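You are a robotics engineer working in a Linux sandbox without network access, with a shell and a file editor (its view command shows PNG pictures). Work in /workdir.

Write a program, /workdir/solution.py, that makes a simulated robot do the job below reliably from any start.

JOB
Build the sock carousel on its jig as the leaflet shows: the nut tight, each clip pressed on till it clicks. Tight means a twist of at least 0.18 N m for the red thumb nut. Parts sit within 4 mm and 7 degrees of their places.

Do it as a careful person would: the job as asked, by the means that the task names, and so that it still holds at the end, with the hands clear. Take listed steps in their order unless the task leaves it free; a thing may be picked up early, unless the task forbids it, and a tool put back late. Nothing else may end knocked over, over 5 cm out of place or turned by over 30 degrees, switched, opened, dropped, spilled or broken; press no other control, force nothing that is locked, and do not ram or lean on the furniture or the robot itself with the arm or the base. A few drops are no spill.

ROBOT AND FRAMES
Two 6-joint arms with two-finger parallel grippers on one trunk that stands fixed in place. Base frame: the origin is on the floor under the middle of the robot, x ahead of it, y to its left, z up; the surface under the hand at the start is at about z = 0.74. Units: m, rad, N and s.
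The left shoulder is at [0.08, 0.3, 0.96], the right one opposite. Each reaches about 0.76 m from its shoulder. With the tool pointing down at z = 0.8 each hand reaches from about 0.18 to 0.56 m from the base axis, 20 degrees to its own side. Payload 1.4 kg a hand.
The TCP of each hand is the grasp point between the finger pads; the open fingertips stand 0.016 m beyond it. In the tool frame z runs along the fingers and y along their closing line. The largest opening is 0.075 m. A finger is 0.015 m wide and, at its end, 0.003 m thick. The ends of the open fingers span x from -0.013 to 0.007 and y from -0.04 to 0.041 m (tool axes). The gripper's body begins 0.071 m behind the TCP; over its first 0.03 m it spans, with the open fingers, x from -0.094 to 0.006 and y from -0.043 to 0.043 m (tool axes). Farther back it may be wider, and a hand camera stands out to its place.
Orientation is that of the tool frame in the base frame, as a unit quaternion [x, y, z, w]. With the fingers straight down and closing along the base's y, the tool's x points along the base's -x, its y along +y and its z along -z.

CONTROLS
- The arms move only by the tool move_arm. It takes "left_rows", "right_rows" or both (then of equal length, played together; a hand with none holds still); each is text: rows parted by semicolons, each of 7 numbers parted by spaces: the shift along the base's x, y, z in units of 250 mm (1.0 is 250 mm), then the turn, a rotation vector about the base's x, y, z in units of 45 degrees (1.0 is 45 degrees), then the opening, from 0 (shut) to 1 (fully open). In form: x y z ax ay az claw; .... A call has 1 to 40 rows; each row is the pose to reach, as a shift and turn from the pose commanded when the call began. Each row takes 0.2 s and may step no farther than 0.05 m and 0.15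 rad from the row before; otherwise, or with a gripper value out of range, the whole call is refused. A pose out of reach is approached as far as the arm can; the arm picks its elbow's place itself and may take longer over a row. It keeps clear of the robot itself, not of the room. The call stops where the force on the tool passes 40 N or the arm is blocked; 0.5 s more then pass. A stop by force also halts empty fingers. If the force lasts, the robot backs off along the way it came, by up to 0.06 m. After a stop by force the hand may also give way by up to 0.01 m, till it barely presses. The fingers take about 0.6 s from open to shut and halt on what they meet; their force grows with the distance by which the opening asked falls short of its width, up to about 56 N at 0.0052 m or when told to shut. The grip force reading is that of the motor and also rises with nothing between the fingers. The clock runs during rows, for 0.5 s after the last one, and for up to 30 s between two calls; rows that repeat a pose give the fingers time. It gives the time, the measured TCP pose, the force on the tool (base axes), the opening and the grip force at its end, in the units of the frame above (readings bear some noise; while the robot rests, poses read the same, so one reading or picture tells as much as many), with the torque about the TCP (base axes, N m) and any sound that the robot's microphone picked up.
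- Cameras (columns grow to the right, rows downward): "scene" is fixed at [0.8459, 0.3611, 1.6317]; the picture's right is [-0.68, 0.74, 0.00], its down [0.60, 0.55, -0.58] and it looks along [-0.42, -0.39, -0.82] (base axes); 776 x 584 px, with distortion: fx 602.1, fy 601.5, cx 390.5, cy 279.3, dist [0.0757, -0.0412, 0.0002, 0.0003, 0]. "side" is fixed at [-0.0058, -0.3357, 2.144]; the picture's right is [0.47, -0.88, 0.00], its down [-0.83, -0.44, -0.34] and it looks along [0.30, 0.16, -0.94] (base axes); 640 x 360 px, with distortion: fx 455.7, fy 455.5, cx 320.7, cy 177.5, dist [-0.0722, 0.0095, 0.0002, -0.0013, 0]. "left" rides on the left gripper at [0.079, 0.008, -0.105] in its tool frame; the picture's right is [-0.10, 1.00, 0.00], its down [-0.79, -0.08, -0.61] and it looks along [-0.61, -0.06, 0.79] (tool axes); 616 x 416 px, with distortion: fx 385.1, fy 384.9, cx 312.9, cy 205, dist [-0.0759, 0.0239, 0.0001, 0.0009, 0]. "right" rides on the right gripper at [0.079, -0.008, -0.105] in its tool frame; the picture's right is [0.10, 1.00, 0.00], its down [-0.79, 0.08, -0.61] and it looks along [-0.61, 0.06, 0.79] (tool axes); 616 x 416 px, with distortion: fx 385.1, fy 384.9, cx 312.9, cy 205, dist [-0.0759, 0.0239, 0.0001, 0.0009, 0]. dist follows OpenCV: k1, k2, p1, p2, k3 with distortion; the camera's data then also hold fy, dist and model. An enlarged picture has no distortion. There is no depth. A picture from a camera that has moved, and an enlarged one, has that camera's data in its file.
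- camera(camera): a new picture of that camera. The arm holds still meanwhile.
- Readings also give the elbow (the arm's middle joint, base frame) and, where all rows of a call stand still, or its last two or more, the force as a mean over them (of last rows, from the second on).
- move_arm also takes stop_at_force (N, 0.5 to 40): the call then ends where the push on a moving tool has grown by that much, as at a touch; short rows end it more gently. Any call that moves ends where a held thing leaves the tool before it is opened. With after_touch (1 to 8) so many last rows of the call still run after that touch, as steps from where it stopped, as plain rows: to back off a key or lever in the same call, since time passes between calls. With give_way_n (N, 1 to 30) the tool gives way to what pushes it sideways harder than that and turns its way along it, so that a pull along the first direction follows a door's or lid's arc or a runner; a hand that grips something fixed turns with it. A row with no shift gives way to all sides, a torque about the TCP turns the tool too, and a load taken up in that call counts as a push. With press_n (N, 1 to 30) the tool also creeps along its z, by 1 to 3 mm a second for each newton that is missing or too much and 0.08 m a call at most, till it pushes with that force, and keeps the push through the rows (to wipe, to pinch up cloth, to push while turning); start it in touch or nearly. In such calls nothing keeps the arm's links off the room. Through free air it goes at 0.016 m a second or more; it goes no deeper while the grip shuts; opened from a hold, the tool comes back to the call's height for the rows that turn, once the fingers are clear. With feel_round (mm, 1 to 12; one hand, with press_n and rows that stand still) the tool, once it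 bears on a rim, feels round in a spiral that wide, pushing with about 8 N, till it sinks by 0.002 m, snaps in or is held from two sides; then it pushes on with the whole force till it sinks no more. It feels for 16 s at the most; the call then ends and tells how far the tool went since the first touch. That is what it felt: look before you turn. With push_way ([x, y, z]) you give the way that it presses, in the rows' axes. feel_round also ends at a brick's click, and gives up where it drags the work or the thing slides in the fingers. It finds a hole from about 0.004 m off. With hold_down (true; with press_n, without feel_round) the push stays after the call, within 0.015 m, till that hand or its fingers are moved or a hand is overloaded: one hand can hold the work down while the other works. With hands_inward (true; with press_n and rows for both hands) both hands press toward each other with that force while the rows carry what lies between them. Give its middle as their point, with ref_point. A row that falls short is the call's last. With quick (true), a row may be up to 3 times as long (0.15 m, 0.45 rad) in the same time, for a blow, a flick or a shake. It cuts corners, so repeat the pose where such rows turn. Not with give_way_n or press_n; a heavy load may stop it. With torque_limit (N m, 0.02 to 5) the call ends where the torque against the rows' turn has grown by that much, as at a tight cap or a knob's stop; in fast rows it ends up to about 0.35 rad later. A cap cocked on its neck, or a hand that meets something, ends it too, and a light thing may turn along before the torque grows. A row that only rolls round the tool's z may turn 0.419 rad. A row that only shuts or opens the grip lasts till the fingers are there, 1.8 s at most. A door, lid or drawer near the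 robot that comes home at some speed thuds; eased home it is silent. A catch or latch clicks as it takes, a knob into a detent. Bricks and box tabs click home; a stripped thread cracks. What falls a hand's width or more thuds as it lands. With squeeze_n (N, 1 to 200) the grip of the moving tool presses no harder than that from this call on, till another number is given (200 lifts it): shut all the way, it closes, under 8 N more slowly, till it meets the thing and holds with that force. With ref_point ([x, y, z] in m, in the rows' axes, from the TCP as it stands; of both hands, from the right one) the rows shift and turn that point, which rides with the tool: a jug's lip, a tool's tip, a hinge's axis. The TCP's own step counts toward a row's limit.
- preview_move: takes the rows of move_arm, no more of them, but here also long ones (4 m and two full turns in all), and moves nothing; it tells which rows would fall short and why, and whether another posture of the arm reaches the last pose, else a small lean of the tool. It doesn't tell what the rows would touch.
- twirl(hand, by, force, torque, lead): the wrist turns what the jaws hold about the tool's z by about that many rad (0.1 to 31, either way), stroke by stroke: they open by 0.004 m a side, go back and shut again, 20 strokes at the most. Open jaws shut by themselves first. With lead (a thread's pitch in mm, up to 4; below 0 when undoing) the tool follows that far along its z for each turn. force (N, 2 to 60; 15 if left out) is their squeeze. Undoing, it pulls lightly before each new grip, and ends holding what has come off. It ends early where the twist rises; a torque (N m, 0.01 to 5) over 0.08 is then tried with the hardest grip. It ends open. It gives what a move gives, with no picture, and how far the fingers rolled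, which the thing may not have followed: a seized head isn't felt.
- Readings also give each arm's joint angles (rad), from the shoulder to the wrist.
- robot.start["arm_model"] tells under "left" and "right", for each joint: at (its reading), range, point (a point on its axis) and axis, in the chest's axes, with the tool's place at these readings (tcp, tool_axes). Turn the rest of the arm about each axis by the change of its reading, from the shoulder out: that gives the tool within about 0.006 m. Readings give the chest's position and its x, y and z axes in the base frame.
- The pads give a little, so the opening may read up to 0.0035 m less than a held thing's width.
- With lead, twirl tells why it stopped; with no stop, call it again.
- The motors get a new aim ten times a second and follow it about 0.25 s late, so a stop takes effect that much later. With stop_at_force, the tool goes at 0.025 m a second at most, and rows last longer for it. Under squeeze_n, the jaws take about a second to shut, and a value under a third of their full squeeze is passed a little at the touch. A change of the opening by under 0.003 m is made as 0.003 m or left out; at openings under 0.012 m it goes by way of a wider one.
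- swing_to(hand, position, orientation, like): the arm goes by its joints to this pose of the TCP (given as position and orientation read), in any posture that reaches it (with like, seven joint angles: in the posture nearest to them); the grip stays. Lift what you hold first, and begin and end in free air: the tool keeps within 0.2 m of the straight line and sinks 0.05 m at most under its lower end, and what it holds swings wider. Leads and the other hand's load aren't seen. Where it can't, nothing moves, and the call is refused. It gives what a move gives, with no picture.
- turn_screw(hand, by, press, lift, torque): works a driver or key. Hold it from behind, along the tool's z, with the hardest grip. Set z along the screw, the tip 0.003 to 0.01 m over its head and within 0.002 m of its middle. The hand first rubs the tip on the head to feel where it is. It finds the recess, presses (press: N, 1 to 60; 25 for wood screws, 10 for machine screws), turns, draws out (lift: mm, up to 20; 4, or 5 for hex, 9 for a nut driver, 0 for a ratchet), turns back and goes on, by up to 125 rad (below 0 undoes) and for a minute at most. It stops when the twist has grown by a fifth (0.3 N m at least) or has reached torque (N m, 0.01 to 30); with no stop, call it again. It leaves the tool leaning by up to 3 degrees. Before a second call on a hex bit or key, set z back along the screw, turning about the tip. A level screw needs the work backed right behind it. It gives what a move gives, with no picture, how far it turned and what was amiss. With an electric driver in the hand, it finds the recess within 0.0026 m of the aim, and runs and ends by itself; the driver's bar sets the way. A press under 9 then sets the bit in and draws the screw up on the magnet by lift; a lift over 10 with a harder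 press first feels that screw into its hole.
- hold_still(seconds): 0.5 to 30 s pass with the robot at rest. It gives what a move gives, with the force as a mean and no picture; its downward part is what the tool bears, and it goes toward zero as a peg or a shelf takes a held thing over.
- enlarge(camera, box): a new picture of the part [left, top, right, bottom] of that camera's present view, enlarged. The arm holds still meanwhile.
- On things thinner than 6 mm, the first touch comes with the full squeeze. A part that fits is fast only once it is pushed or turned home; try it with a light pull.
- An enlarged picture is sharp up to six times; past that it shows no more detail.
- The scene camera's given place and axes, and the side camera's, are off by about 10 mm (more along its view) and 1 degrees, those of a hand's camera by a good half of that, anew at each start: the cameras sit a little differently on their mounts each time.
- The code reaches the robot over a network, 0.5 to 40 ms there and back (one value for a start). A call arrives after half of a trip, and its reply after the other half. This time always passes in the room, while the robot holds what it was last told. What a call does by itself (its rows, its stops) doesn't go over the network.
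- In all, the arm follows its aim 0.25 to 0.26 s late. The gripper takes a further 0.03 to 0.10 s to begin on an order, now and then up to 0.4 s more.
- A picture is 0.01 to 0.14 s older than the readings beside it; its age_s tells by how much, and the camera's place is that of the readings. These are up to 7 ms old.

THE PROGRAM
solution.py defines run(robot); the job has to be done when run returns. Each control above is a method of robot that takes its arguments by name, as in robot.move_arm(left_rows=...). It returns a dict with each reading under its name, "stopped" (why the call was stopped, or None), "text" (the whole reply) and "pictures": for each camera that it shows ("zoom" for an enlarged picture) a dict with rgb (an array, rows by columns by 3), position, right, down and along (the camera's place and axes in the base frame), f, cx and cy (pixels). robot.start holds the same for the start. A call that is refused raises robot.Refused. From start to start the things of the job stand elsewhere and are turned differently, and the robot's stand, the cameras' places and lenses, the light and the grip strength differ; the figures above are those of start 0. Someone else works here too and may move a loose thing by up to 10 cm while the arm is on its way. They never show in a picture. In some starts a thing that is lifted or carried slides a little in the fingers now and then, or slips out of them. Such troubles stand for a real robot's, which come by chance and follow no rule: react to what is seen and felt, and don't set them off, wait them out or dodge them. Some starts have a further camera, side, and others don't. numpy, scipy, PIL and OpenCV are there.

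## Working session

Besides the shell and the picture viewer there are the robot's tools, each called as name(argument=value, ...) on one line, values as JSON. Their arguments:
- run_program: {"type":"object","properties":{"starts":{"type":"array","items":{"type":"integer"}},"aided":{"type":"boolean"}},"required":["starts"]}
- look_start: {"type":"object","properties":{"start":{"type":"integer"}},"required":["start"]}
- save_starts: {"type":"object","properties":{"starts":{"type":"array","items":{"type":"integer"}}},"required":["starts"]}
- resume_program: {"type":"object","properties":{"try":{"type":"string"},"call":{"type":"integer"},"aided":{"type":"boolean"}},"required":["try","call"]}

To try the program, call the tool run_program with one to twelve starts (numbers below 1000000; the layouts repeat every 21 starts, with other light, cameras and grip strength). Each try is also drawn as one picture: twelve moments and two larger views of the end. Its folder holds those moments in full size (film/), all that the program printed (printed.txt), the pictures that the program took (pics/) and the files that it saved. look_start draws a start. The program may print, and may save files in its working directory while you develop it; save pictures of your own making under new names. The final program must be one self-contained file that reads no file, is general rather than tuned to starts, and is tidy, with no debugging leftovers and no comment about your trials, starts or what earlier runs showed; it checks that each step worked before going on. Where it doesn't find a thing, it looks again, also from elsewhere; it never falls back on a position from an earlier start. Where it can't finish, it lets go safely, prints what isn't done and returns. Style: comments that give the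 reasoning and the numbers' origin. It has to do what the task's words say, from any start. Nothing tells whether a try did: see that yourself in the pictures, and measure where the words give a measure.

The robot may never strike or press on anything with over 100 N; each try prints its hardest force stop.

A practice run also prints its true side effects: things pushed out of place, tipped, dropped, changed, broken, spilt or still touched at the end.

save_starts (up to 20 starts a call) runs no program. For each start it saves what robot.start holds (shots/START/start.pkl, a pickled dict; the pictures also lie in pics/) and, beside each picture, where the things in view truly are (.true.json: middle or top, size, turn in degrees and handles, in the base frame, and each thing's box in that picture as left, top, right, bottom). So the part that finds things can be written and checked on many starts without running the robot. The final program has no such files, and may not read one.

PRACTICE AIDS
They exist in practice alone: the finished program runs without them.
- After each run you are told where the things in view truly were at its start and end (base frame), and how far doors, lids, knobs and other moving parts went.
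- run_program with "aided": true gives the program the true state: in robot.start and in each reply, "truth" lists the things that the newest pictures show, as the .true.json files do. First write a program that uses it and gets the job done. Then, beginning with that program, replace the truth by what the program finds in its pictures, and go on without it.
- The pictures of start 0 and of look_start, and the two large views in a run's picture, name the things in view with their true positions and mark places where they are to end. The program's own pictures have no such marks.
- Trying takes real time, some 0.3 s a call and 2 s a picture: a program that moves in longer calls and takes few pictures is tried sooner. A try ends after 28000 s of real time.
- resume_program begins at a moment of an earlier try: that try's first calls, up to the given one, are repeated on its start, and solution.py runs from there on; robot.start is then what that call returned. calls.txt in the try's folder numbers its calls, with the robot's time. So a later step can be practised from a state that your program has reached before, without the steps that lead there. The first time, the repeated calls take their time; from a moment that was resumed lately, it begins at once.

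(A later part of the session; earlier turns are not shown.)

```bash
cd /workdir && cat src/85_handle.py
```

```text
# ---------------------------------------------------------------- taking and putting

def lift(height):
    return np.r_[0, 0, height, 0, 0, 0]


def likeliest(doubt, levels, misses, play):
    """Where to try a hole on its pin next, and at what height it will touch. doubt is the covariance
    of the aim; levels and misses are the heights and places at which it has landed so far."""
    spots = grid_of(*[np.arange(-6, 6.1, 0.25) * MM] * 2)
    # The height at which it touches settles what the picture left open along its line of sight.
    gain = doubt[:2, 2] / (doubt[2, 2] + (0.6 * MM) ** 2) * bool(levels)
    level = np.percentile(levels, 75) if levels else 0.0
    off = spots - gain * level
    belief = (1 + np.einsum("ij,jk,ik->i", off, np.linalg.inv(doubt[:2, :2] - np.outer(gain, doubt[:2, 2])), off) / 4) ** -3
    for age, miss in enumerate(misses[::-1]):
        # Each tap may move the pin, so older misses count for less.
        belief *= 1 - 0.8 * 0.94 ** age * np.exp(-((spots - miss) ** 2).sum(axis=1) / (2 * play ** 2))
    return spots[cv2.GaussianBlur(belief.reshape(49, 49), (0, 0), 1.25 * play / (0.25 * MM)).argmax()], level


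class Handler(Planner):

    def go(self, hand, tool):
        self.travel(hand, hand.joints_for(tool), 12 * MM)

    def pin_down(self, hand, part):
        """Finds a part's place exactly, and which way round it lies, in an enlarged picture.
        Tells whether it is there."""
        kind = part.kind
        view = hand.zoom(apply(part.place, kind.shape.corners), 10 * MM)
        turns = [np.eye(4)]
        if kind is ARM:
            turns.append(turn(Z, np.pi))
        if kind in CLIPS:
            turns.append(turn(Z, np.pi / 2))
            if not kind.stands(part.place):
                turns += [turn(X if abs(part.place[2, 0]) > 0.7 else Y, np.pi) @ t for t in turns]
        guesses = [part.place @ pose(kind.middle) @ t @ pose(-kind.middle) for t in turns]
        if not kind.stands(part.place) and self.uneven(part.middle):
            guesses = [place for guess in guesses for place in self.propped(view, kind, guess)]
        elif not kind.stands(part.place) and kind in CLIPS:
            guesses = [on_table(*part.middle[:2], heading(guess[:3, 2])) @ kind.nearest_rest(guess) for guess in guesses]
        fits = [self.fit_part(view, kind, guess, self.resting_spread(kind, guess, 2), view.reaches(part.middle, (2, 1.5, 1, 0.7)), [part], True)
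                for guess in guesses]
        part.place, score = max(fits, key=lambda fit: fit[1])
        if len(guesses) > len(turns) or kind.stands(part.place):
            part.place = self.grounded(view, kind, part.place)
        shown, colour = self.colour_share(view, kind, part.place)
        self.trace("pin", view, [(kind.shape, part.place)], np.reshape([f[1] * 100 for f in fits], (len(turns), -1)).max(axis=1).round(), shown, float(colour), part.middle / MM, (part.place[:3, :3] @ kind.length)[2] / DEG)
        return score > 0.3 or kind is not DISC and score > 0.12 and colour > 0.6

    def inspect(self, view, part):
        """Looks for a part in a hand's newest picture. Tells whether it is there; if not, it is struck off."""
        self.observe(view)
        if part in self.parts and self.pin_down(self.hands[view.camera], part):
            part.sharp = np.inf
        elif part in self.parts:
            self.parts.remove(part)
        return part in self.parts

    def visit(self, part):
        """Finds a part anew, from the best place to see it."""
        part.sharp = np.inf if part.kind.stands(part.place) else 0.0
        return self.inspect(self.close_up(apply(part.place, part.kind.body)), part)

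    def take(self, plan):
        """Looks at the part from close by, and takes it as planned. Tells whether it lay as
        expected; if not, the list of parts has been brought up to date."""
        hand, part, grasp = plan.hand, plan.part, plan.grasp
        self.last_seen = part.middle
        hover = backed(plan.place @ grasp.before, HOVER)
        # Where the rim or the shelf will hide the part from the taking hand, it is looked at beforehand.
        ahead = self.outlook(hand, hand.joints_for(hover), plan.opening)
        hidden = self.in_sight(ahead, apply(part.place, part.kind.body)).mean() < (0.25 if part.kind is ARM else 0.45)
        if hidden and not self.visit(part):
            return False
        self.attempt = hand, plan.place @ grasp.before
        self.reopen(hand, plan.opening)
        self.go(hand, hover)
        if not hidden and not self.inspect(hand.look(), part):
            return False
        # The planned grasp serves as well on a part that is turned about its own axis of symmetry.
        turns = np.arange(0, 360, 3 if part.kind.round else 180 if part.kind in CLIPS else 360) * DEG
        part.place = min((part.place @ turn(Z, a) for a in turns), key=lambda place: norm(gap(plan.place, place)[3:]))
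        tool = part.place @ grasp.before
        change, solids = gap(plan.place @ grasp.before, tool), self.obstacles([part])
        floor = apply(part.place, part.kind.shape.corners)[:, 2].min()
        tool[2, 3] += max(floor + 1.5 * MM - lowest_tip(tool, plan.opening), 0)
        if (norm(change[:3]) > 15 * MM or norm(change[3:]) > 10 * DEG
                or self.room_for(hand, [backed(tool, d * HOVER) for d in (0, 0.3)], with_margin(hand.balls()), solids[1:]) < -1 * MM):
            return False
        hand.settle(backed(tool, 14 * MM), 3 * MM, tries=1)
        miss = hand.settle(tool, 1.5 * MM, 8 * MM, tries=2)
        if abs(grasp.tilt) > 10 * DEG:
            # The upper finger gets past the part only if the lower one stays on the floor as it closes.
            hand.slide(lift(-(plan.opening - grasp.width) / 2 * abs(tool[2, 1]) - 2.5 * MM))
        hand.open(0)
        self.trace("take", None, miss / MM, hand.width, hand.reply[hand.name + "_gripper_force"], hand.force)
        if not max(grasp.width - 5 * MM, 1 * MM) < hand.width < grasp.span + 2.5 * MM:
            hand.open(plan.opening)
            hand.slide(hand.step_to(backed(tool, HOVER)))
            part.sharp, self.fumbles = 0.0, self.fumbles + 1
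            raise Trouble("the fingers didn't close on the " + part.kind.name)
        self.fumbles = 0
        # The closing fingers square the part between them; only its place along them is open.
        off = inv(hand.tool) @ part.place @ grasp.before
        hand.held, hand.grip = part, shift(x=off[0, 3], z=off[2, 3]) @ turn(Y, rotvec(off)[1]) @ inv(grasp.tool)
        hand.slide(np.r_[plan.out, 0, 0, 0], 0.015)
        return True

    def begin_push(self, plans):
        """Brings the shut fingertips to the start of the cheapest of the planned pushes, and returns that."""
        plan = cheapest(plans, -0.5)
        if plan is None:
            raise Trouble("the fingertips have no room for a push")
        hand, (above, near, start, *_) = plan.hand, plan.path
        self.trace("shove", None, hand.name, plan.drag, plan.cost, start[:3, 3] / MM, plan.shift / MM, start[:3, 2])
        self.attempt = hand, start
        self.reopen(hand, 0.0)
        self.go(hand, above)
        hand.settle(near, 2 * MM, tries=2)
        hand.settle(start, 1.5 * MM, 8 * MM, tries=2)
        return plan

    def shove(self, part):
        """Pushes a part that no hand can take toward the open table."""
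        known = part.place
        # What was known of it may have been wrong.
        if not self.visit(part) or norm(apply(known, part.kind.middle) - part.middle) > 6 * MM:
            return
        shoves = np.array(list(self.shoves(part)))
        if not len(shoves) or part.kind.stands(part.place) or self.on_jig(part.middle):
            raise Trouble(f"no {part.kind.name} can be reached")
        plan = self.begin_push(self.plan_shove(part, hand, shoves, berths) for berths in ((8 * MM, 35 * MM), (0, 0)) for hand in self.hands.values())
        hand, start, end = plan.hand, plan.path[2], plan.path[4]
        hand.grip = np.eye(4)
        if plan.drag:
            # A push of a newton or two makes the part follow; a harder one slips off it.
            self.touch_down(hand, shift(z=-3 * MM) @ start, 2.5 * MM)
        hand.slide(hand.step_to(end @ inv(start) @ hand.tool), 8 * MM, stop_at_force=12)
        self.trace("shoved", None, gap(end, hand.tool)[:3] / MM, hand.force)
        hand.slide(hand.step_to(backed(hand.tool, HOVER)))
        part.place, self.last_seen, self.fumbles = pose(0.7 * plan.shift) @ part.place, part.middle, 0
        self.visit(part)

    def fit_held(self, hand, view):
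        """Finds how the part sits in the fingers: it may have slid along them or turned between them."""
        kind, own = hand.held.kind, inv(self.calibration.mount(hand.name))
        schedule = view.reaches(apply(hand.tool, PAD), (2, 1, 0.7))
        blockers = [(hand_shape(view.opening), own, 0.8 * MM), (HUB, inv(view.pose) @ self.jig, 1.5 * MM)]
        across = unit(np.cross(Y, apply(hand.grip, kind.middle) - inv(own)[:3, 3]))
        slides = np.array([np.r_[across * d, Y * a] for d in np.arange(-10, 10.1, 0.5) * MM for a in np.array([-3, 0, 3]) * DEG])
        ray = unit(apply(own @ hand.grip, kind.middle))

        def moved(grip, x):
            return pose(PAD) @ twist(x[:6]) @ pose(-PAD) @ grip

        def fit(grip):
            # Bevels make a part look some hundredths smaller or larger. A seventh unknown, along
            # the line of sight, takes that up, so that it isn't taken for a slide.
            x, _, (score,) = fit_edges([(view, kind.shape, lambda x: pose(ray * x[6]) @ own @ moved(grip, x), blockers)],
                                       [1.5 * MM, 0.7 * MM, 1.5 * MM, 1.5 * DEG, 2 * DEG, 1.5 * DEG, 4 * MM], schedule, 4.0)
            grip = moved(grip, x)
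            return score + (kind is ARM) * self.evidence(view, kind, view.pose @ own @ grip), grip

        score, grip = fit(hand.grip)
        first = score
        # A turn between the pads shows only in the perspective, so it takes a much better fit to believe in one.
        for angle in (0, 9, -9, 18, -18, 27, -27):
            if angle and score > 0.45:
                break
            turned = moved(hand.grip, np.r_[0, 0, 0, Y * angle * DEG])
            other = fit(moved(turned, search_edges([(view, kind.shape, lambda x: own @ moved(turned, x), blockers)], slides, MM)))
            if other[0] - (0.16 if angle else 0.04) > score:
                score, grip = other[0] - 0.15 * bool(angle), other[1]
        self.trace("held", view, [(kind.shape, view.pose @ own @ grip)], round(first, 2), round(score, 2), gap(hand.grip, grip) / ([MM] * 3 + [DEG] * 3), round(hand.width / MM, 1), self.evidence(view, kind, view.pose @ own @ grip))
        hand.grip = grip

    def ridden(self, motion, place):
        """A place on the hub once that has moved. Till the nut is tight, the arms only follow their pins."""
        moved = motion @ place
        return moved if self.tight else pose(moved[:3, 3], place[:3, :3])

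    def follow_hub(self, view, point, radius=46 * MM):
        """The hub has about 2 mm and 4 degrees of play each way in the jig, and every tap moves it. This
        finds it anew, from what lies within a radius of a point in a picture, and moves all that is fitted
        along. Returns its motion, the shift by which everything appears off from this posture, and
        whether enough was seen."""
        eye, centre = inv(view.pose), pose(self.hub[:3, 3])

        def motion(x):
            return centre @ shift(*x[3:5]) @ turn(Z, x[5]) @ inv(centre)

        targets = [(view, part.kind.shape, lambda x, place=part.place: eye @ pose(x[:3]) @ self.ridden(motion(x), place), self.blockers(view, [part]))
                   for part in self.parts if part.fitted and min(solid.distance(point) for solid in part.solids()) < radius]
        if radius and not self.fitted(NUT):
            targets.append((view, HUB, lambda x: eye @ pose(x[:3]) @ motion(x) @ self.hub, self.blockers(view)))
        rim = (view, RIM, lambda x: eye @ pose(x[:3]) @ self.jig, self.blockers(view))
        steps, out = np.arange(-4, 4.1, 0.5) * MM, (point - centre[:3, 3]) * [1, 1, 0]
        if self.tight and norm(out) > 40 * MM:
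            moves = grid_of(steps, np.arange(-10 * DEG, 10 * DEG, 0.5 * MM / norm(out))) @ [np.r_[unit(out), 0, 0, 0], np.eye(6)[5]]
        else:
            moves = grid_of(steps, steps, [0], [0], [0], np.arange(-4, 5, 2) * DEG * (not self.fitted(DISC)))
        # The calibration is good to about 1 mm over the jig, and to 0.5 mm in height.
        x, _, scores = fit_edges(targets + [rim], [1.2 * MM, 1.2 * MM, 0.5 * MM, 0.7 * MM, 0.7 * MM, 4 * DEG],
                                 [max(r, 4) for r in view.reaches(point, (1.5, 1.2))], 4.0, search_edges(targets or [rim], moves, 0.5 * MM))
        counts = np.array([len(Edges(view, shape, place(x), blockers)) for _, shape, place, blockers in targets or [rim]])
        seen = counts @ scores[:len(counts)] > 0.18 * counts.sum() + 5
        self.trace("target", view, [(shape, view.pose @ place(x)) for _, shape, place, _ in targets + [rim]], round(counts @ scores[:len(counts)] / max(counts.sum(), 1), 2), counts.sum(), x / ([MM] * 5 + [DEG]), gap(self.jig, self.hub)[[0, 1, 5]] / [MM, MM, DEG])
        x = x * seen
        # What would take the hub beyond its play is put down to the picture.
        off = (self.hub - self.jig)[:2, 3] + x[3:5]
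        excess = unit(off) * max(norm(off) - 2 * MM, 0)
        x += np.r_[excess, 0, -excess, 0]
        self.hub = motion(x) @ self.hub
        for part in self.parts:
            part.place = self.ridden(motion(x), part.place) if part.fitted else part.place
        return motion(x), x[:3], seen

    def aim(self, plan, entry, height):
        """Brings the held part's hole to a height over its pin, whose top is entry above the part's
        goal. Returns the goal as seen from there, and the covariance of what the picture leaves open."""
        hand = plan.hand
        for _ in range(3):
            hand.settle(shift(z=entry + height + 9 * MM) @ plan.goal @ inv(hand.grip), 3 * MM, 0.01, 1)
            hand.slide(hand.step_to(shift(z=entry + height) @ plan.goal @ inv(hand.grip)), 5 * MM)
            top = plan.goal[:3, 3] + entry * Z
            view = hand.zoom(np.array([top, apply(hand.tool, PAD)]), (35 if self.fitted(DISC) else 25) * MM)
            self.fit_held(hand, view)
            motion, error, seen = self.follow_hub(view, top)
            plan.goal = self.ridden(motion, plan.goal)
            # A part that has turned in the fingers, or a pin that has moved far, is looked at again.
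            if norm(apply(motion, top) - top) < 5 * MM and norm(gap(plan.goal, hand.tool @ hand.grip)[3:5]) < 5 * DEG:
                ray = unit(top - view.pose[:3, 3])
                return pose(error) @ plan.goal, ((0.7 if seen else 1.7) * MM) ** 2 * np.eye(3) + (2.5 * MM) ** 2 * np.outer(ray, ray)
        raise Trouble(f"the {plan.part.kind.name} can't be lined up")

    def tap_on(self, hand, goal, doubt, entry, travel, misses):
        """Taps the part on the pin till it sinks. Each move ends about 1 mm off at random, and a part
        that is pressed on the pin's top sticks there; so it is lifted between taps, and each tap
        goes where the hole is likeliest after the misses so far. travel is how far it sinks freely.
        Returns how far the command then lies below the hand, or None if it didn't go on."""
        top, enough = shift(z=entry) @ goal, travel - min(4.5 * MM, 0.45 * travel)
        here, idle = gap(top, hand.tool @ hand.grip), hand.force[2]
        # bound is where the command so far would bring the part in free air.
        bound, upright, depth, levels = here[:3].copy(), -here[3:], 5.5 * MM, []
        for _ in range(6):
            spot, level = likeliest(doubt, levels, misses, 0.6 * MM)
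            over = np.r_[np.r_[spot, level + 5 * MM] - bound, upright]
            step = over + lift(-5 * MM - depth)
            hand.play([over * [0, 0, 1, 0, 0, 0] if levels else over / 2, over, step, step])
            bound, upright = bound + step[:3], 0 * upright
            landed, push = gap(top, hand.tool @ hand.grip), hand.force[2] - idle
            self.trace("tap", None, spot / MM, landed[:2] / MM, landed[2] / MM, push)
            height = landed[2]
            if height < level - 0.8 * MM or push < 1.5:
                # Follow it down for as long as it goes.
                while height > level - travel + 1.5 * MM:
                    more = np.clip((height - level + travel) / 2 + 2 * MM, 4 * MM, 6 * MM)
                    hand.slide(lift(-more), rest=1)
                    bound[2] -= more
                    before, height = height, gap(top, hand.tool @ hand.grip)[2]
                    self.trace("more", None, gap(top, hand.tool @ hand.grip)[:2] / MM, height / MM, hand.force[2] - idle)
                    if before - height < 0.4 * more:
                        break
                if height < level - enough:
                    return height - bound[2]
            levels.append(height)
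            misses.append(landed[:2])
            bound[:2] += 0.8 * (landed[:2] - bound[:2])
            # The arm gives about 1 mm for each newton, and a tap is to push with about 4 N.
            depth = np.clip(depth + 0.3 * (4 - push) * MM, 4 * MM, 8 * MM)
        hand.slide(lift(max(*levels, 0) + 15 * MM - bound[2]))
        return None

    def seat(self, plan, entry, travel, height=7 * MM):
        """Puts the held part's hole over its pin. Returns how far the command then lies below the hand."""
        hand, misses = plan.hand, []
        self.go(hand, shift(z=entry + height + 9 * MM) @ plan.goal @ inv(hand.grip))
        for attempt in range(5):
            goal, doubt = self.aim(plan, entry, height + 4 * MM * (attempt % 3))
            lag = self.tap_on(hand, goal, doubt, entry, travel, misses)
            if lag is not None:
                return lag
        raise Trouble(f"the {plan.part.kind.name} doesn't go on")

    def touch_down(self, hand, goal, lag):
        """Lowers the held part on its goal till the hand stays behind its command by lag or more. Returns by how much."""
        bound = height = gap(goal, hand.tool @ hand.grip)[2]
        while height - bound < lag and bound > -15 * MM:
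            more = max(height, 0) + 1 * MM + lag - (height - bound)
            hand.slide(lift(-more), 4 * MM, rest=1)
            bound, height = bound - more, gap(goal, hand.tool @ hand.grip)[2]
        return height - bound

    def set_down(self, plan):
        """Puts the held part down on a level top, with a light touch."""
        hand = plan.hand
        for _ in range(2):
            self.go(hand, shift(z=20 * MM) @ plan.goal @ inv(hand.grip))
            self.fit_held(hand, hand.zoom(apply(hand.tool @ hand.grip, plan.part.kind.shape.corners), 8 * MM))
            if norm(gap(plan.goal, hand.tool @ hand.grip)[3:]) < 6 * DEG:
                break
        hand.settle(shift(z=5 * MM) @ plan.goal @ inv(hand.grip), 2 * MM, 0.01, 2)
        lag = self.touch_down(hand, plan.goal, 2.5 * MM)
        self.trace("set", None, gap(plan.goal, hand.tool @ hand.grip) / ([MM] * 3 + [DEG] * 3), lag / MM, hand.force)
        self.let_go(plan, lag)

    def let_go(self, plan, lag):
        """Opens the fingers and draws back. lag is how far the command lies below the hand."""
        hand, part = plan.hand, plan.part
        if lag > 4 * MM:
            hand.slide(lift(lag - 3 * MM), 0.015)
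        part.place, part.sharp, hand.held = plan.goal, np.inf, None
        self.last_laid, self.last_seen = part, part.middle
        hand.open(plan.release)
        hand.settle(backed(hand.tool, HOVER), 5 * MM, 0.015, 2)

    def lay_aside(self, hand):
        """Puts the held part down wherever the present grip allows."""
        part, solids = hand.held, self.obstacles()
        grasp = SimpleNamespace(kind=part.kind, tool=inv(hand.grip), lean=0.0)
        stops = [self.table_stops(part, rest) for rest in part.kind.rests]
        if part.kind in CLIPS:
            stops += [self.rim_stops(part)] + [self.table_stops(part, rest @ turn(Z, np.pi)) for rest in part.kind.rests + [np.eye(4)]]
        stops = np.vstack(stops)
        costs = self.put_effort(hand, stops, [grasp])[:, 0]
        for stop in stops[np.argsort(costs)[:np.isfinite(costs).sum()][:300]]:
            # A part that has turned in the fingers may not get quite down before they do.
            rise = max(TABLE + 1.5 * MM - lowest_tip(stop @ grasp.tool, hand.width + 10 * MM), 0)
            tool = shift(z=rise) @ stop @ grasp.tool
            release = rise < 6 * MM and self.opening_for(hand, tool, hand.width, solids)[0]
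            if release and self.room_for(hand, [tool, shift(z=20 * MM) @ tool], with_margin(hand_balls(hand.name, hand.width)), solids) > 0:
                return self.set_down(SimpleNamespace(hand=hand, part=part, goal=stop, release=release))
        raise Trouble("there is no place for the " + part.kind.name)

    def lower_here(self, hand):
        """The last way to be rid of a part: over the nearest open spot, and down till it touches something."""
        solids, balls = self.obstacles(), carried(hand.tool, hand.balls())
        height = hand.tool[2, 3] + TABLE + 0.03 - (balls[:, 2] - balls[:, 3]).min()
        tools = np.array([pose((x, y, height), hand.tool[:3, :3]) for x, y, _ in self.open_spots(solids[1:])]).reshape(-1, 4, 4)
        tools = tools[self.rooms_for(hand, tools, hand.balls(), solids) > 0.015]
        with contextlib.suppress(Trouble):
            self.go(hand, min(tools, key=lambda tool: norm(gap(hand.tool, tool)), default=hand.tool))
        lowest = apply(hand.tool @ hand.grip, hand.held.kind.shape.corners)[:, 2].min()
        with contextlib.suppress(Trouble):
            hand.slide(lift(TABLE - 5 * MM - lowest), 0.02, stop_at_force=6)

    def track_down(self, hand):
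        """Finds a part that has left the fingers: straight under them, or else near by."""
        part, hand.held = hand.held, None
        place = part.kind.levelled(hand.tool @ hand.grip)
        corners = apply(place, part.kind.shape.corners)
        part.place = shift(z=self.support(corners).max() - corners[:, 2].min()) @ place
        self.last_seen, known = part.middle, sum(other.kind is part.kind for other in self.parts)
        hand.open(max(hand.width, 20 * MM) + 10 * MM)
        with contextlib.suppress(Trouble):
            hand.slide(hand.step_to(backed(hand.tool, HOVER)))
        if not self.visit(part):
            self.search(part.kind, 0.25, known)

    def recover(self):
        """Empties the hands after a step has gone wrong."""
        for hand in self.hands.values():
            for _ in range(2):
                if hand.held is not None and hand.width > 1 * MM:
                    with contextlib.suppress(Trouble):
                        self.lay_aside(hand)
            if hand.held is not None and hand.width > 1 * MM:
                self.lower_here(hand)
            if hand.held is not None:
                self.track_down(hand)
```

```bash
cd /workdir && cat src/90_build.py | head -240
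```

```text
# ---------------------------------------------------------------- building the carousel

class Builder(Handler):

    def vacant(self, kind, places):
        return [place for place in places if all(norm(part.place[:3, 3] - place[:3, 3]) > 8 * MM for part in self.fitted(kind))]

    def plan_aside(self, part, goals):
        """A plan to lay a part on the open table, from where it can be taken to one of the goals."""
        grasps = (False, True) if self.fumbles < 2 else (False,)
        return cheapest((self.plan_via(part, self.table_stops(part), goals, rough) for rough in grasps), 2.0)

    def plan_for(self, part, goals):
        return self.plan(part, part.place, goals) or self.plan_aside(part, goals)

    def make_room(self, kind):
        """A plan to move a loose neighbour away from a part that can't be got at."""
        pairs = [(min(solid.distance(other.middle) for solid in part.solids()), other)
                 for part in self.loose(kind) for other in self.parts if other is not part and not other.fitted]
        near = [other for distance, other in sorted(pairs, key=lambda pair: pair[0]) if distance < 50 * MM]
        return cheapest((self.plan_aside(other, self.table_stops(other)[::5]) for other in near), np.inf)

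    def fetch(self, kind, choose):
        """Takes a part in hand by the plan that choose() makes, laying it down on the way where
        the plan says so. Returns the plan that ends at its goal."""
        for _ in range(10):
            self.find(kind)
            plan = choose() or self.make_room(kind)
            if plan is None:
                self.shove(self.random.choice(self.loose(kind)))
                continue
            self.trace("plan", None, plan.part.kind.name, plan.final, plan.cost, plan.hand.name, np.array([plan.grasp.lean, plan.grasp.swivel, plan.grasp.tilt]) / DEG, plan.grasp.tool[:3, 3] / MM, plan.opening, plan.part.middle / MM, plan.goal[:3, 3] / MM)
            if self.take(plan):
                self.attempt = plan.hand, plan.goal @ plan.grasp.tool
                if plan.final:
                    return plan
                self.set_down(plan)
        raise Trouble(f"no {kind.name} could be fetched")

    def finish(self, plan, lag):
        self.let_go(plan, lag)
        plan.part.fitted, self.checked = True, False

    def look_down(self, points):
        """A picture from above that shows the points on the jig, with its place made good on the rim."""
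        view = self.close_up(points, apply(self.jig, np.vstack([circle(r, 15, n=10) for r in (60, 130)])))
        # Once the nut is tight, it and the disc also show where the hub is.
        view.pose = pose(-self.follow_hub(view, apply(self.hub, 25 * MM * Z), 10 * MM * self.tight)[1]) @ view.pose
        return view

    def views_of(self, parts):
        """Each of the fitted parts with a picture that shows it; one picture may serve for several."""
        view = None
        for part in parts:
            points = apply(part.place, part.kind.shape.corners)
            if view is None or not self.in_sight(view, points).all():
                view = self.look_down(points)
            yield part, view

    # ------------------------------------------------------------ the arms and the disc

    def slots(self):
        """The arms' places. Tightening the nut will turn the hub under them to the end of its play,
        so they are laid at that angle from the start."""
        axes = self.hub if self.tight else self.jig @ turn(Z, HUB_STOP)
        return [pose(apply(self.hub @ turn(Z, k * SLOT_TURN), PIN_RADIUS * MM * X), (axes @ turn(Z, k * SLOT_TURN))[:3, :3]) for k in range(5)]

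    def choose_arm(self):
        """The wrist can't turn every arm to every slot, so all are matched before one is taken."""
        # An arm goes on head first: the push on the pin tips it in the fingers, and its tail would land on the rim.
        slots = [slot @ turn(Y, -2.5 * DEG) for slot in self.vacant(ARM, self.slots())]
        plans = [[self.plan(arm, arm.place, [slot]) for slot in slots] for arm in self.loose(ARM)]
        costs = np.array([[plan.cost if plan else 9.0 for plan in row] for row in plans])
        # One that has come to lie on the jig is in the way of the rest.
        costs -= 10 * np.array([[self.on_jig(arm.middle)] for arm in self.loose(ARM)])
        i, j = min(zip(*linear_sum_assignment(costs)), key=lambda pair: costs[pair])
        return plans[i][j] or cheapest((self.plan_for(arm, slots) for arm in self.loose(ARM)), np.inf)

    def swung(self, view, arm):
        """An arm's slot, and its place turned about the pin so as to fit a picture best."""
        slot = min(self.slots(), key=lambda slot: norm(slot[:3, 3] - arm.place[:3, 3]))
        target = view, ARM.shape, lambda x: inv(view.pose) @ slot @ shift(*x[:2]) @ turn(Z, x[2]), self.blockers(view, [arm])
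        swing = search_edges([target], grid_of([0], np.arange(-3, 4) * MM, np.arange(-16, 16.1, 0.8) * DEG), 1.5 * MM)
        x, _, _ = fit_edges([target], [0.7 * MM, 1.5 * MM, 10 * DEG], view.reaches(arm.middle, (2, 1.5)), 3.0, swing)
        return slot, slot @ shift(*x[:2]) @ turn(Z, x[2])

    def check_arms(self, arms):
        """Measures where arms sit. One that isn't on its pin, in its slot, counts as loose again."""
        for arm, view in self.views_of(arms):
            slot, guess = self.swung(view, arm)
            arm.place, score = self.fit_part(view, ARM, guess, [3 * MM, 3 * MM, 0.1 * MM, 0.05 * DEG, 0.05 * DEG, 4 * DEG],
                                             view.reaches(arm.middle, (2.5, 2, 1.5)), [arm], True)
            off, (_, colour) = gap(slot, arm.place), self.colour_share(view, ARM, arm.place)
            self.trace("arm", view, [(ARM.shape, arm.place)], score, float(colour), untwist(inv(slot) @ arm.place)[[0, 1, 5]] / [MM, MM, DEG])
            # The hub has about 2 mm of play in the jig, and the hole 0.7 mm on its pin.
            if norm(off[:3]) > 4.5 * MM or abs(off[5]) > 6 * DEG or colour < 0.5:
                arm.fitted, arm.sharp = False, 0.0
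                self.observe(view)

    def fit_arm(self):
        plan = self.fetch(ARM, self.choose_arm)
        self.finish(plan, self.seat(plan, PIN_TOP * MM, PIN_TOP * MM))
        self.check_arms(self.fitted(ARM) if len(self.fitted(ARM)) == ARM.count else [plan.part])
        if not plan.part.fitted:
            raise Trouble("an arm doesn't sit right")

    def on_stud(self, height):
        return [self.hub @ turn(Z, a * DEG) @ shift(z=height * MM) for a in range(0, 360, 15)]

    def fit_disc(self):
        plan = self.fetch(DISC, lambda: self.plan_for(self.loose(DISC)[0], self.on_stud(HEAD_TOP)))
        entry = (STUD_TOP - HEAD_TOP) * MM
        self.finish(plan, self.seat(plan, entry, entry))

    # ------------------------------------------------------------ the nut

    def roll(self, hand, nut, grasp, start, end, sink=0.0, **options):
        """Turns the hand about the nut's axis between two angles, going down by sink."""
        shares = np.linspace(0, 1, int(abs(end - start) / 0.13) + 2)
        return hand.trace_path([nut @ shift(z=-s * sink) @ turn(Z, start + s * (end - start)) @ grasp for s in shares], **options)

    def caught(self, hand, lag):
        """Whether the thread has caught the nut, which it does at the first touch if that is within
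        about 1.5 mm. The hub then follows a small lift, and so stands still in the hand's picture.
        Also returns the lift that was commanded."""
        ring = apply(self.fitted(DISC)[0].place, np.vstack([circle(r, 4, n=90) for r in np.arange(23, 33, 0.5)]))
        box = hand.frame(ring, 3 * MM)
        before, start, raised = hand.look(box), hand.tool, np.zeros(6)
        seen, ray = apply(inv(before.pose), ring), unit(ring.mean(axis=0) - before.pose[:3, 3])
        shown = before.inside(before.pixels(seen), 20)
        for shape, place, _ in self.blockers(before, self.fitted(ARM) + self.fitted(DISC)):
            shown &= ~shape.hides(inv(place)[:3, 3], apply(inv(place), seen), 3 * MM)
        # Going away from the camera's side as well adds to what the picture shows of the lift.
        step = np.r_[unit(ray * [1, 1, 0]) * 0.7 * MM, 0, 0, 0] + lift(2 * MM)
        for k in range(6):
            moved = gap(start, hand.tool)[:3]
            if moved[2] > 2.5 * MM and norm(np.cross(moved, ray)) > 1.2 * MM:
                break
            hand.slide(step + lift(lag * (k == 0)), 5 * MM)
            raised += step + lift(lag * (k == 0))
        after, tones = hand.look(box), sample(before.tones, before.pixels(seen[shown])[:, None])
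        follows, stays = (np.abs(sample(after.tones, view.project(ring[shown])[:, None]) - tones).mean() for view in (before, after))
        self.trace("lift0", before, [])
        self.trace("lift", after, [], gap(start, hand.tool)[:3] / MM, shown.sum(), float(follows), float(stays), hand.force)
        return follows < stays, raised

    def start_nut(self, plan):
        """Sets the nut on the stud, at one spot after another, till its thread catches."""
        hand = plan.hand
        # From this height the camera, 28 degrees off the fingers, sees the stud's top under the nut.
        height = 17 * MM / np.tan(28 * DEG - plan.grasp.lean) - 6 * MM
        self.go(hand, shift(z=height + 9 * MM) @ plan.goal @ inv(hand.grip))
        for _ in range(3):
            goal, doubt = self.aim(plan, 0.0, height)
            levels, misses = [], []
            for _ in range(4):
                spot, level = likeliest(doubt, levels, misses, 1.1 * MM)
                hand.settle(pose((*spot, level + 5 * MM)) @ goal @ inv(hand.grip), 0.8 * MM, 0.01, 3)
                lag = self.touch_down(hand, shift(z=level) @ goal, 5 * MM)
                landed = gap(goal, hand.tool @ hand.grip)
                self.trace("touch", None, spot / MM, landed / ([MM] * 3 + [DEG] * 3), lag / MM, hand.force)
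                caught, raised = self.caught(hand, lag)
                if caught:
                    return hand.slide(-raised, 5 * MM)
                levels.append(landed[2])
                misses.append(landed[:2])
            hand.slide(lift(10 * MM))
        raise Trouble("the nut doesn't go on")

    def fit_nut(self):
        """Gets the nut's thread started."""
        plan = self.fetch(NUT, lambda: self.plan_for(self.loose(NUT)[0], self.on_stud(STUD_TOP)))
        hand = plan.hand
        self.start_nut(plan)
        self.roll(hand, hand.tool @ hand.grip, inv(hand.grip), 0, -FIRST_STROKE, torque_limit=0.3)
        self.trace("first", None, gap(plan.goal, hand.tool @ hand.grip) / ([MM] * 3 + [DEG] * 3), hand.force, hand.torque * 100)
        self.finish(plan, 5 * MM)
        self.turned = FIRST_STROKE

    def choose_stroke(self, nut):
        """The hand, the grasp and the angle with which the nut is turned most easily. Leaning the
        fingers lengthens the stroke where the jig is near the end of an arm's reach."""
        step, options = 5 * DEG, []
        for hand, lean in ((hand, lean * DEG) for hand in self.hands.values() for lean in range(-24, 25, 12)):
            # The nut's wheel lies in the middle of the pads, 2.5 mm behind the usual point.
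            grasp = pose(11 * MM * Z, rot(Y * lean) @ DOWN) @ pose(2.5 * MM * X - PAD)
            tools = np.array([nut @ turn(Z, -k * step) @ grasp for k in range(72)])
            efforts, entries = self.effort(hand, tools), self.effort(hand, backed(tools, HOVER))
            for count in range(10, 41, 6):
                worst = np.max([np.roll(efforts, -k) for k in range(count + 1)], axis=0) + 0.3 * entries
                first = worst.argmin()
                options.append((worst[first] + 0.25 * (40 / count - 1) + 2 * lean ** 2, hand, np.roll(tools, -first, axis=0)[:count + 1]))
        for cost, hand, tools in sorted(options, key=lambda option: option[0]):
            self.trace("stroke?", None, cost, hand.name, (len(tools) - 1) * 5, tools[0][:3, 2])
            if np.isfinite(cost) and self.room_for(hand, tools[::3], hand_balls(hand.name, 42 * MM), self.obstacles(self.fitted(NUT))) > 0:
                return hand, inv(nut) @ tools[0], (len(tools) - 1) * step
        raise Trouble("the nut can't be turned from anywhere")

    def turn_nut(self, hand, nut, grasp, stroke, idle):
        """One stroke. Returns the angle reached, and whether the nut is tight: the torque reading holds
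        the joints' friction, which the free strokes show (idle); beyond that it gets 0.28 N m, half as
        much again as is asked."""
        # The hand bears down a little, so as not to lift the hub.
        stopped = self.roll(hand, nut, grasp, 0, -stroke, 2.5 * MM, torque_limit=0.2)["stopped"]
        angle = gap(nut @ turn(Z, -stroke / 2) @ grasp, hand.tool)[5] - stroke / 2
        self.trace("stroke", None, round(self.turned / 2 / np.pi, 1), round(angle / DEG), gap(nut @ turn(Z, angle) @ grasp, hand.tool) / ([MM] * 3 + [DEG] * 3), hand.force, hand.torque * 100, round(hand.width / MM, 1))
        idle += [] if stopped else [hand.torque[2]]
        twists = []
        # Once the nut is seated, the twist grows by about 0.03 N m with each of these steps.
        while stopped and angle > -stroke - 10 * DEG and hand.width > 22 * MM and (len(twists) < 4 or max(twists[-3:]) > 0.1):
            self.roll(hand, nut, grasp, angle, angle - 3.5 * DEG, 0.2 * MM, rest=2)
            angle -= 3.5 * DEG
            twists.append(hand.torque[2] - np.median(idle))
            self.trace("twist", None, round(angle / DEG), hand.torque * 100, round(twists[-1], 2), hand.force, round(hand.width / MM, 1))
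            if np.sum(np.array(twists) > 0.28) == 2:
                return angle, True
        return angle, False

    def tighten_nut(self):
        """Turns the nut down, stroke by stroke: about six turns, over 7.5 mm."""
        (nut,), seated = self.fitted(NUT), HEAD_TOP * MM + DISC.high[2]

        def sunk(place):
            return pose((*place[:2, 3], JIG_TOP + seated + 7.5 * MM * max(1 - self.turned / (13 * np.pi), 0)), place[:3, :3])

        nut.place = sunk(nut.place)
        hand, grasp, stroke = self.choose_stroke(nut.place)
        self.attempt = hand, nut.place @ grasp
        self.reopen(hand, 42 * MM)
        self.go(hand, backed(nut.place @ grasp, HOVER))
        view = hand.zoom(apply(nut.place, NUT.shape.corners), 30 * MM)
        _, error, _ = self.follow_hub(view, nut.middle)
        if self.colour_share(view, NUT, pose(error) @ nut.place)[1] < 0.5:
            self.parts.remove(nut)
            self.last_seen = nut.middle
            raise Trouble("the nut has come off")
        angle, idle, tight = 0.0, [0.06], False
        while not tight and self.turned < 20 * np.pi:
```

```bash
cd /workdir && cat src/90_build.py | tail -n +241
```

```text
            here = pose(error) @ sunk(nut.place)
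            if angle:
                self.roll(hand, here, grasp, angle, 0)
            hand.settle(here @ grasp, 1 * MM, 0.015, 3)
            hand.open(0)
            # Its knurled wheel measures 25 to 27 mm.
            gripped = 22 * MM < hand.width < 30 * MM
            angle, tight = self.turn_nut(hand, here, grasp, stroke, idle) if gripped else (0.0, False)
            self.turned -= angle
            hand.open(42 * MM)
            if not gripped:
                break
        hand.slide(hand.step_to(backed(hand.tool, HOVER)), 0.015)
        if not tight or self.turned < 9 * np.pi:
            raise Trouble("the nut doesn't run down to the disc")
        nut.place, self.hub, self.tight = sunk(nut.place), pose(self.hub[:3, 3], self.jig[:3, :3]) @ turn(Z, HUB_STOP), True

    # ------------------------------------------------------------ the clips

    def pegs(self, kind):
        """The places of the clips of one kind, on the arms as these sit."""
        along = INNER_PEG if kind is YELLOW else OUTER_PEG
        return [arm.place @ shift(along * MM, 0, ARM_TOP * MM) for arm in self.fitted(ARM)]

    def plan_clip(self, clip, goals):
        """A lying clip is first stood up on the jig's rim, so that it can be pressed on from above.
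        One that lies too awkwardly for that is first moved on the table."""
        if clip.kind.stands(clip.place):
            return self.plan(clip, clip.place, goals) or self.plan_via(clip, self.rim_stops(clip), goals)
        plan = self.plan_via(clip, self.rim_stops(clip), goals)
        return plan if plan and plan.cost < 2 else cheapest([plan, self.plan_aside(clip, self.rim_stops(clip))], 0)

    def choose_clip(self, kind):
        """Clips near the jig go first, since each one that is fitted leaves less room there."""
        goals = [peg @ turn(Z, a) for peg in self.vacant(kind, self.pegs(kind)) for a in (0, np.pi)]
        clips = sorted(self.loose(kind), key=lambda clip: (not kind.stands(clip.place), clip is not self.last_laid, norm(clip.middle - self.jig[:3, 3])))
        return cheapest((self.plan_clip(clip, goals) for clip in clips), 4.0)

    def over_peg(self, plan):
        """Whether the clip has sunk onto its peg, rather than beside it, where a push would turn the arm."""
        hand, top = plan.hand, plan.goal[:3, 3]
        motion, error, seen = self.follow_hub(hand.zoom(np.array([top, apply(hand.tool, PAD)]), 35 * MM), top)
        plan.goal = self.ridden(motion, plan.goal)
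        off = gap(pose(error) @ plan.goal, hand.tool @ hand.grip)
        self.trace("over", None, seen, off / ([MM] * 3 + [DEG] * 3))
        # Beside the peg the socket is 9 mm off or more; on it, it stops 2.5 mm above the arm.
        return off[2] > -3.5 * MM and (norm(off[:2]) < 6 * MM or not seen)

    def press(self, plan):
        """Pushes the held clip down till it clicks, square to its arm, and eases off again. That takes
        about 15 N; from about 30 N on the clip would slide in the fingers."""
        hand = plan.hand
        start, idle = pose((hand.tool @ hand.grip)[:3, 3], plan.goal[:3, :3]), hand.force[2]
        # How far the command lies from where it would hold the clip at the start in free air.
        total = gap(start, hand.tool @ hand.grip)
        with contextlib.suppress(Trouble):
            # Stretched out, the arm gives up to 5 mm for each newton.
            while "snap" not in hand.heard and hand.force[2] - idle < 25 and total[2] > -120 * MM:
                # It also leans and drifts under the push; that is made up for step by step.
                step = gap(hand.tool @ hand.grip, start) * [0.6, 0.6, 0, 0.6, 0.6, 0.6] + lift(-6 * MM)
                total += step
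                stopped = hand.slide(step, rest=1)["stopped"]
                self.trace("push", None, gap(start, hand.tool @ hand.grip) / ([MM] * 3 + [DEG] * 3), hand.force, round(hand.width / MM, 1), hand.heard)
                if stopped:
                    return
        hand.slide(lift(gap(start, hand.tool @ hand.grip)[2]) - total, 0.015)

    def fit_clip(self, kind):
        plan = self.fetch(kind, lambda: self.choose_clip(kind))
        plan.hand.heard = ""
        for _ in range(3):
            # The peg shows under the socket from 18 mm up. The clip meets it 9.5 mm above its place,
            # and slides on freely by about 6.3 mm.
            lag = self.seat(plan, 9.5 * MM, 6.3 * MM, 18 * MM)
            if self.over_peg(plan):
                self.press(plan)
            if "snap" in plan.hand.heard:
                return self.finish(plan, lag)
            plan.hand.slide(lift(lag + 25 * MM), 0.01)
        raise Trouble(f"the {kind.name} doesn't click")

    # ------------------------------------------------------------ checking the work

    def move_arm_to(self, arm, place):
        """Notes an arm's new place, and so that of its clips."""
        for clip in self.fitted(YELLOW) + self.fitted(BLUE):
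            if arm.solids()[0].distance(clip.place[:3, 3]) < 3 * MM:
                clip.place = place @ inv(arm.place) @ clip.place
        arm.place = place

    def askew(self):
        """Measures by what angle each clamped arm is out of line. The disc hides the hub, so the arms' median stands for it."""
        for arm, view in self.views_of(self.fitted(ARM)):
            slot, place = self.swung(view, arm)
            self.trace("arm", view, [(ARM.shape, place)], untwist(inv(slot) @ place)[[0, 1, 5]] / [MM, MM, DEG])
            self.move_arm_to(arm, place)
        angles = np.array([wrap(gap(self.hub, arm.place)[5], SLOT_TURN) for arm in self.fitted(ARM)])
        self.hub = self.hub @ turn(Z, np.median(angles))
        return angles - np.median(angles)

    def straighten(self, arm, way, overrun):
        """Pushes an arm round its pin (way is 1 for anticlockwise, or -1) till it is in line with the hub,
        which first gives way to the end of its play. overrun is the angle that is allowed for all else that gives."""
        across = way * arm.place[:3, 1]
        slot = min((self.jig @ turn(Z, k * SLOT_TURN - way * HUB_STOP) @ shift(PIN_RADIUS * MM) for k in range(5)),
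                   key=lambda slot: norm(slot[:3, 3] - arm.place[:3, 3]))
        # The longest lever is between the two clips, 0.4 of the way from the arm's middle to its end.
        hand = self.begin_push(self.plan_shove(arm, hand, np.array([[*across, 3 * MM, 0]]), (12 * MM, 20 * MM), (-0.3, 0.4, 0.5))
                               for hand in self.hands.values()).hand
        start, idle, total, lag = hand.tool, hand.force, np.zeros(6), 0.0
        # Sideways, the hand stays 3 mm behind its command for each newton.
        while lag < 60 * MM and (idle - hand.force) @ across < 18:
            tips = apply(inv(slot @ turn(Z, way * overrun)) @ hand.tool, hand.balls()[:, :3])
            tips = tips[tips[:, 2] < ARM_TOP * MM]
            # Fingertips that ride up would slip over the bar.
            left = -ARM.high[1] - (way * tips[:, 1]).max() if (tips[:, 2] < 7.5 * MM).any() else 0.0
            self.trace("swing", None, left / MM, lag / MM, tips.min(axis=0, initial=1) / MM, hand.force)
            if left < 0.5 * MM:
                break
            step = 0.7 * gap(hand.tool, start)
            step[:3] += across * (np.clip(left, 2 * MM, 7 * MM) - step[:3] @ across)
            hand.slide(step, 4 * MM)
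            total += step
            lag = (total - gap(start, hand.tool))[:3] @ across
        self.move_arm_to(arm, slot)
        hand.slide(gap(start, hand.tool) - total - np.r_[across * 8 * MM, 0, 0, 0], 0.01)
        hand.settle(backed(hand.tool, HOVER), 5 * MM, 0.015, 2)

    def shows(self, view, clip):
        """Whether a picture shows a clip on its peg: by its colour or, in deep shadow, by its edges."""
        place, score = self.fit_part(view, clip.kind, clip.place, [2 * MM, 2 * MM, 0.5 * MM, 1 * DEG, 1 * DEG, 4 * DEG],
                                     view.reaches(clip.middle, (2.5, 2, 1.5)), [clip])
        _, colour = self.colour_share(view, clip.kind, place)
        self.trace("clip", view, [(clip.kind.shape, place)], score, float(colour))
        return colour > 0.35 or score > 0.35

    def check_work(self):
        """Looks the carousel over: puts right any arm that a push has turned, and notes any clip that has come off."""
        overruns = {}
        for pushes_left in range(5, -1, -1):
            angles = self.askew()
            k = np.abs(angles).argmax()
            self.trace("askew", None, angles / DEG, gap(self.jig, self.hub)[[0, 1, 5]] / [MM, MM, DEG])
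            if abs(angles[k]) < 3 * DEG or not pushes_left:
                break
            # Hub and hand give by about 3 degrees' worth. Where a push has fallen short, the next one goes that much farther.
            push = k, -np.sign(angles[k])
            overruns[push] = overruns[push] + 0.8 * abs(angles[k]) if push in overruns else 3 * DEG
            with contextlib.suppress(Trouble):
                self.straighten(self.fitted(ARM)[k], push[1], overruns[push])
        missing = self.fitted(YELLOW) + self.fitted(BLUE)
        for _ in range(2):
            missing = [clip for clip, view in self.views_of(missing) if not self.shows(view, clip)]
        for clip in missing:
            self.parts.remove(clip)
            self.last_seen = clip.middle
        self.checked = True
        if missing:
            raise Trouble("a clip has come off its peg")

    # ------------------------------------------------------------ the whole job

    def steps_left(self):
        """What remains of the leaflet's steps, in their order: each one's words and its method."""
        methods = [self.fit_arm, self.fit_disc, self.fit_nut] + [functools.partial(self.fit_clip, kind) for kind in CLIPS]
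        steps = []
        for kind, method in zip(KINDS, methods):
            if missing := kind.count - len(self.fitted(kind)):
                steps.append((f"fit {missing} x {kind.name}", method))
            if kind is NUT and not self.tight:
                steps.append(("tighten the nut", self.tighten_nut))
        # The work is checked once the nut is tight, and after each set of clips.
        if self.tight and not self.checked and all(len(self.fitted(kind)) in (0, kind.count) for kind in CLIPS):
            steps.insert(0, ("check the arms and clips", self.check_work))
        return steps

    def build(self):
        """Takes the steps one by one, and gives up after ten failures in a row."""
        troubles = 0
        while steps := self.steps_left():
            self.trace("step", None, steps[0][0])
            try:
                self.attempt = None
                self.recover()
                if not self.surveyed:
                    self.survey()
                steps[0][1]()
                troubles = 0
            except (Trouble, ValueError, self.robot.Refused) as trouble:
                self.trace("TROUBLE", None, str(trouble), trouble)
                self.shunned += [self.attempt] if self.attempt else []
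                troubles += 1
                if troubles == 10:
                    raise

    def leave(self):
        """Lets go of whatever is held, and takes the hands clear."""
        for action in [self.recover] + [functools.partial(self.travel, hand, self.PARKED) for hand in self.hands.values()]:
            with contextlib.suppress(Trouble, ValueError, self.robot.Refused):
                action()


def run(robot):
    builder = Builder(robot)
    try:
        builder.build()
    except (Trouble, Lacking, ValueError, robot.Refused) as reason:
        print("Stopped:", reason)
    builder.leave()
    for words, _ in builder.steps_left():
        print("Not done:", words)
    if not builder.steps_left():
        print("The carousel is built.")
```

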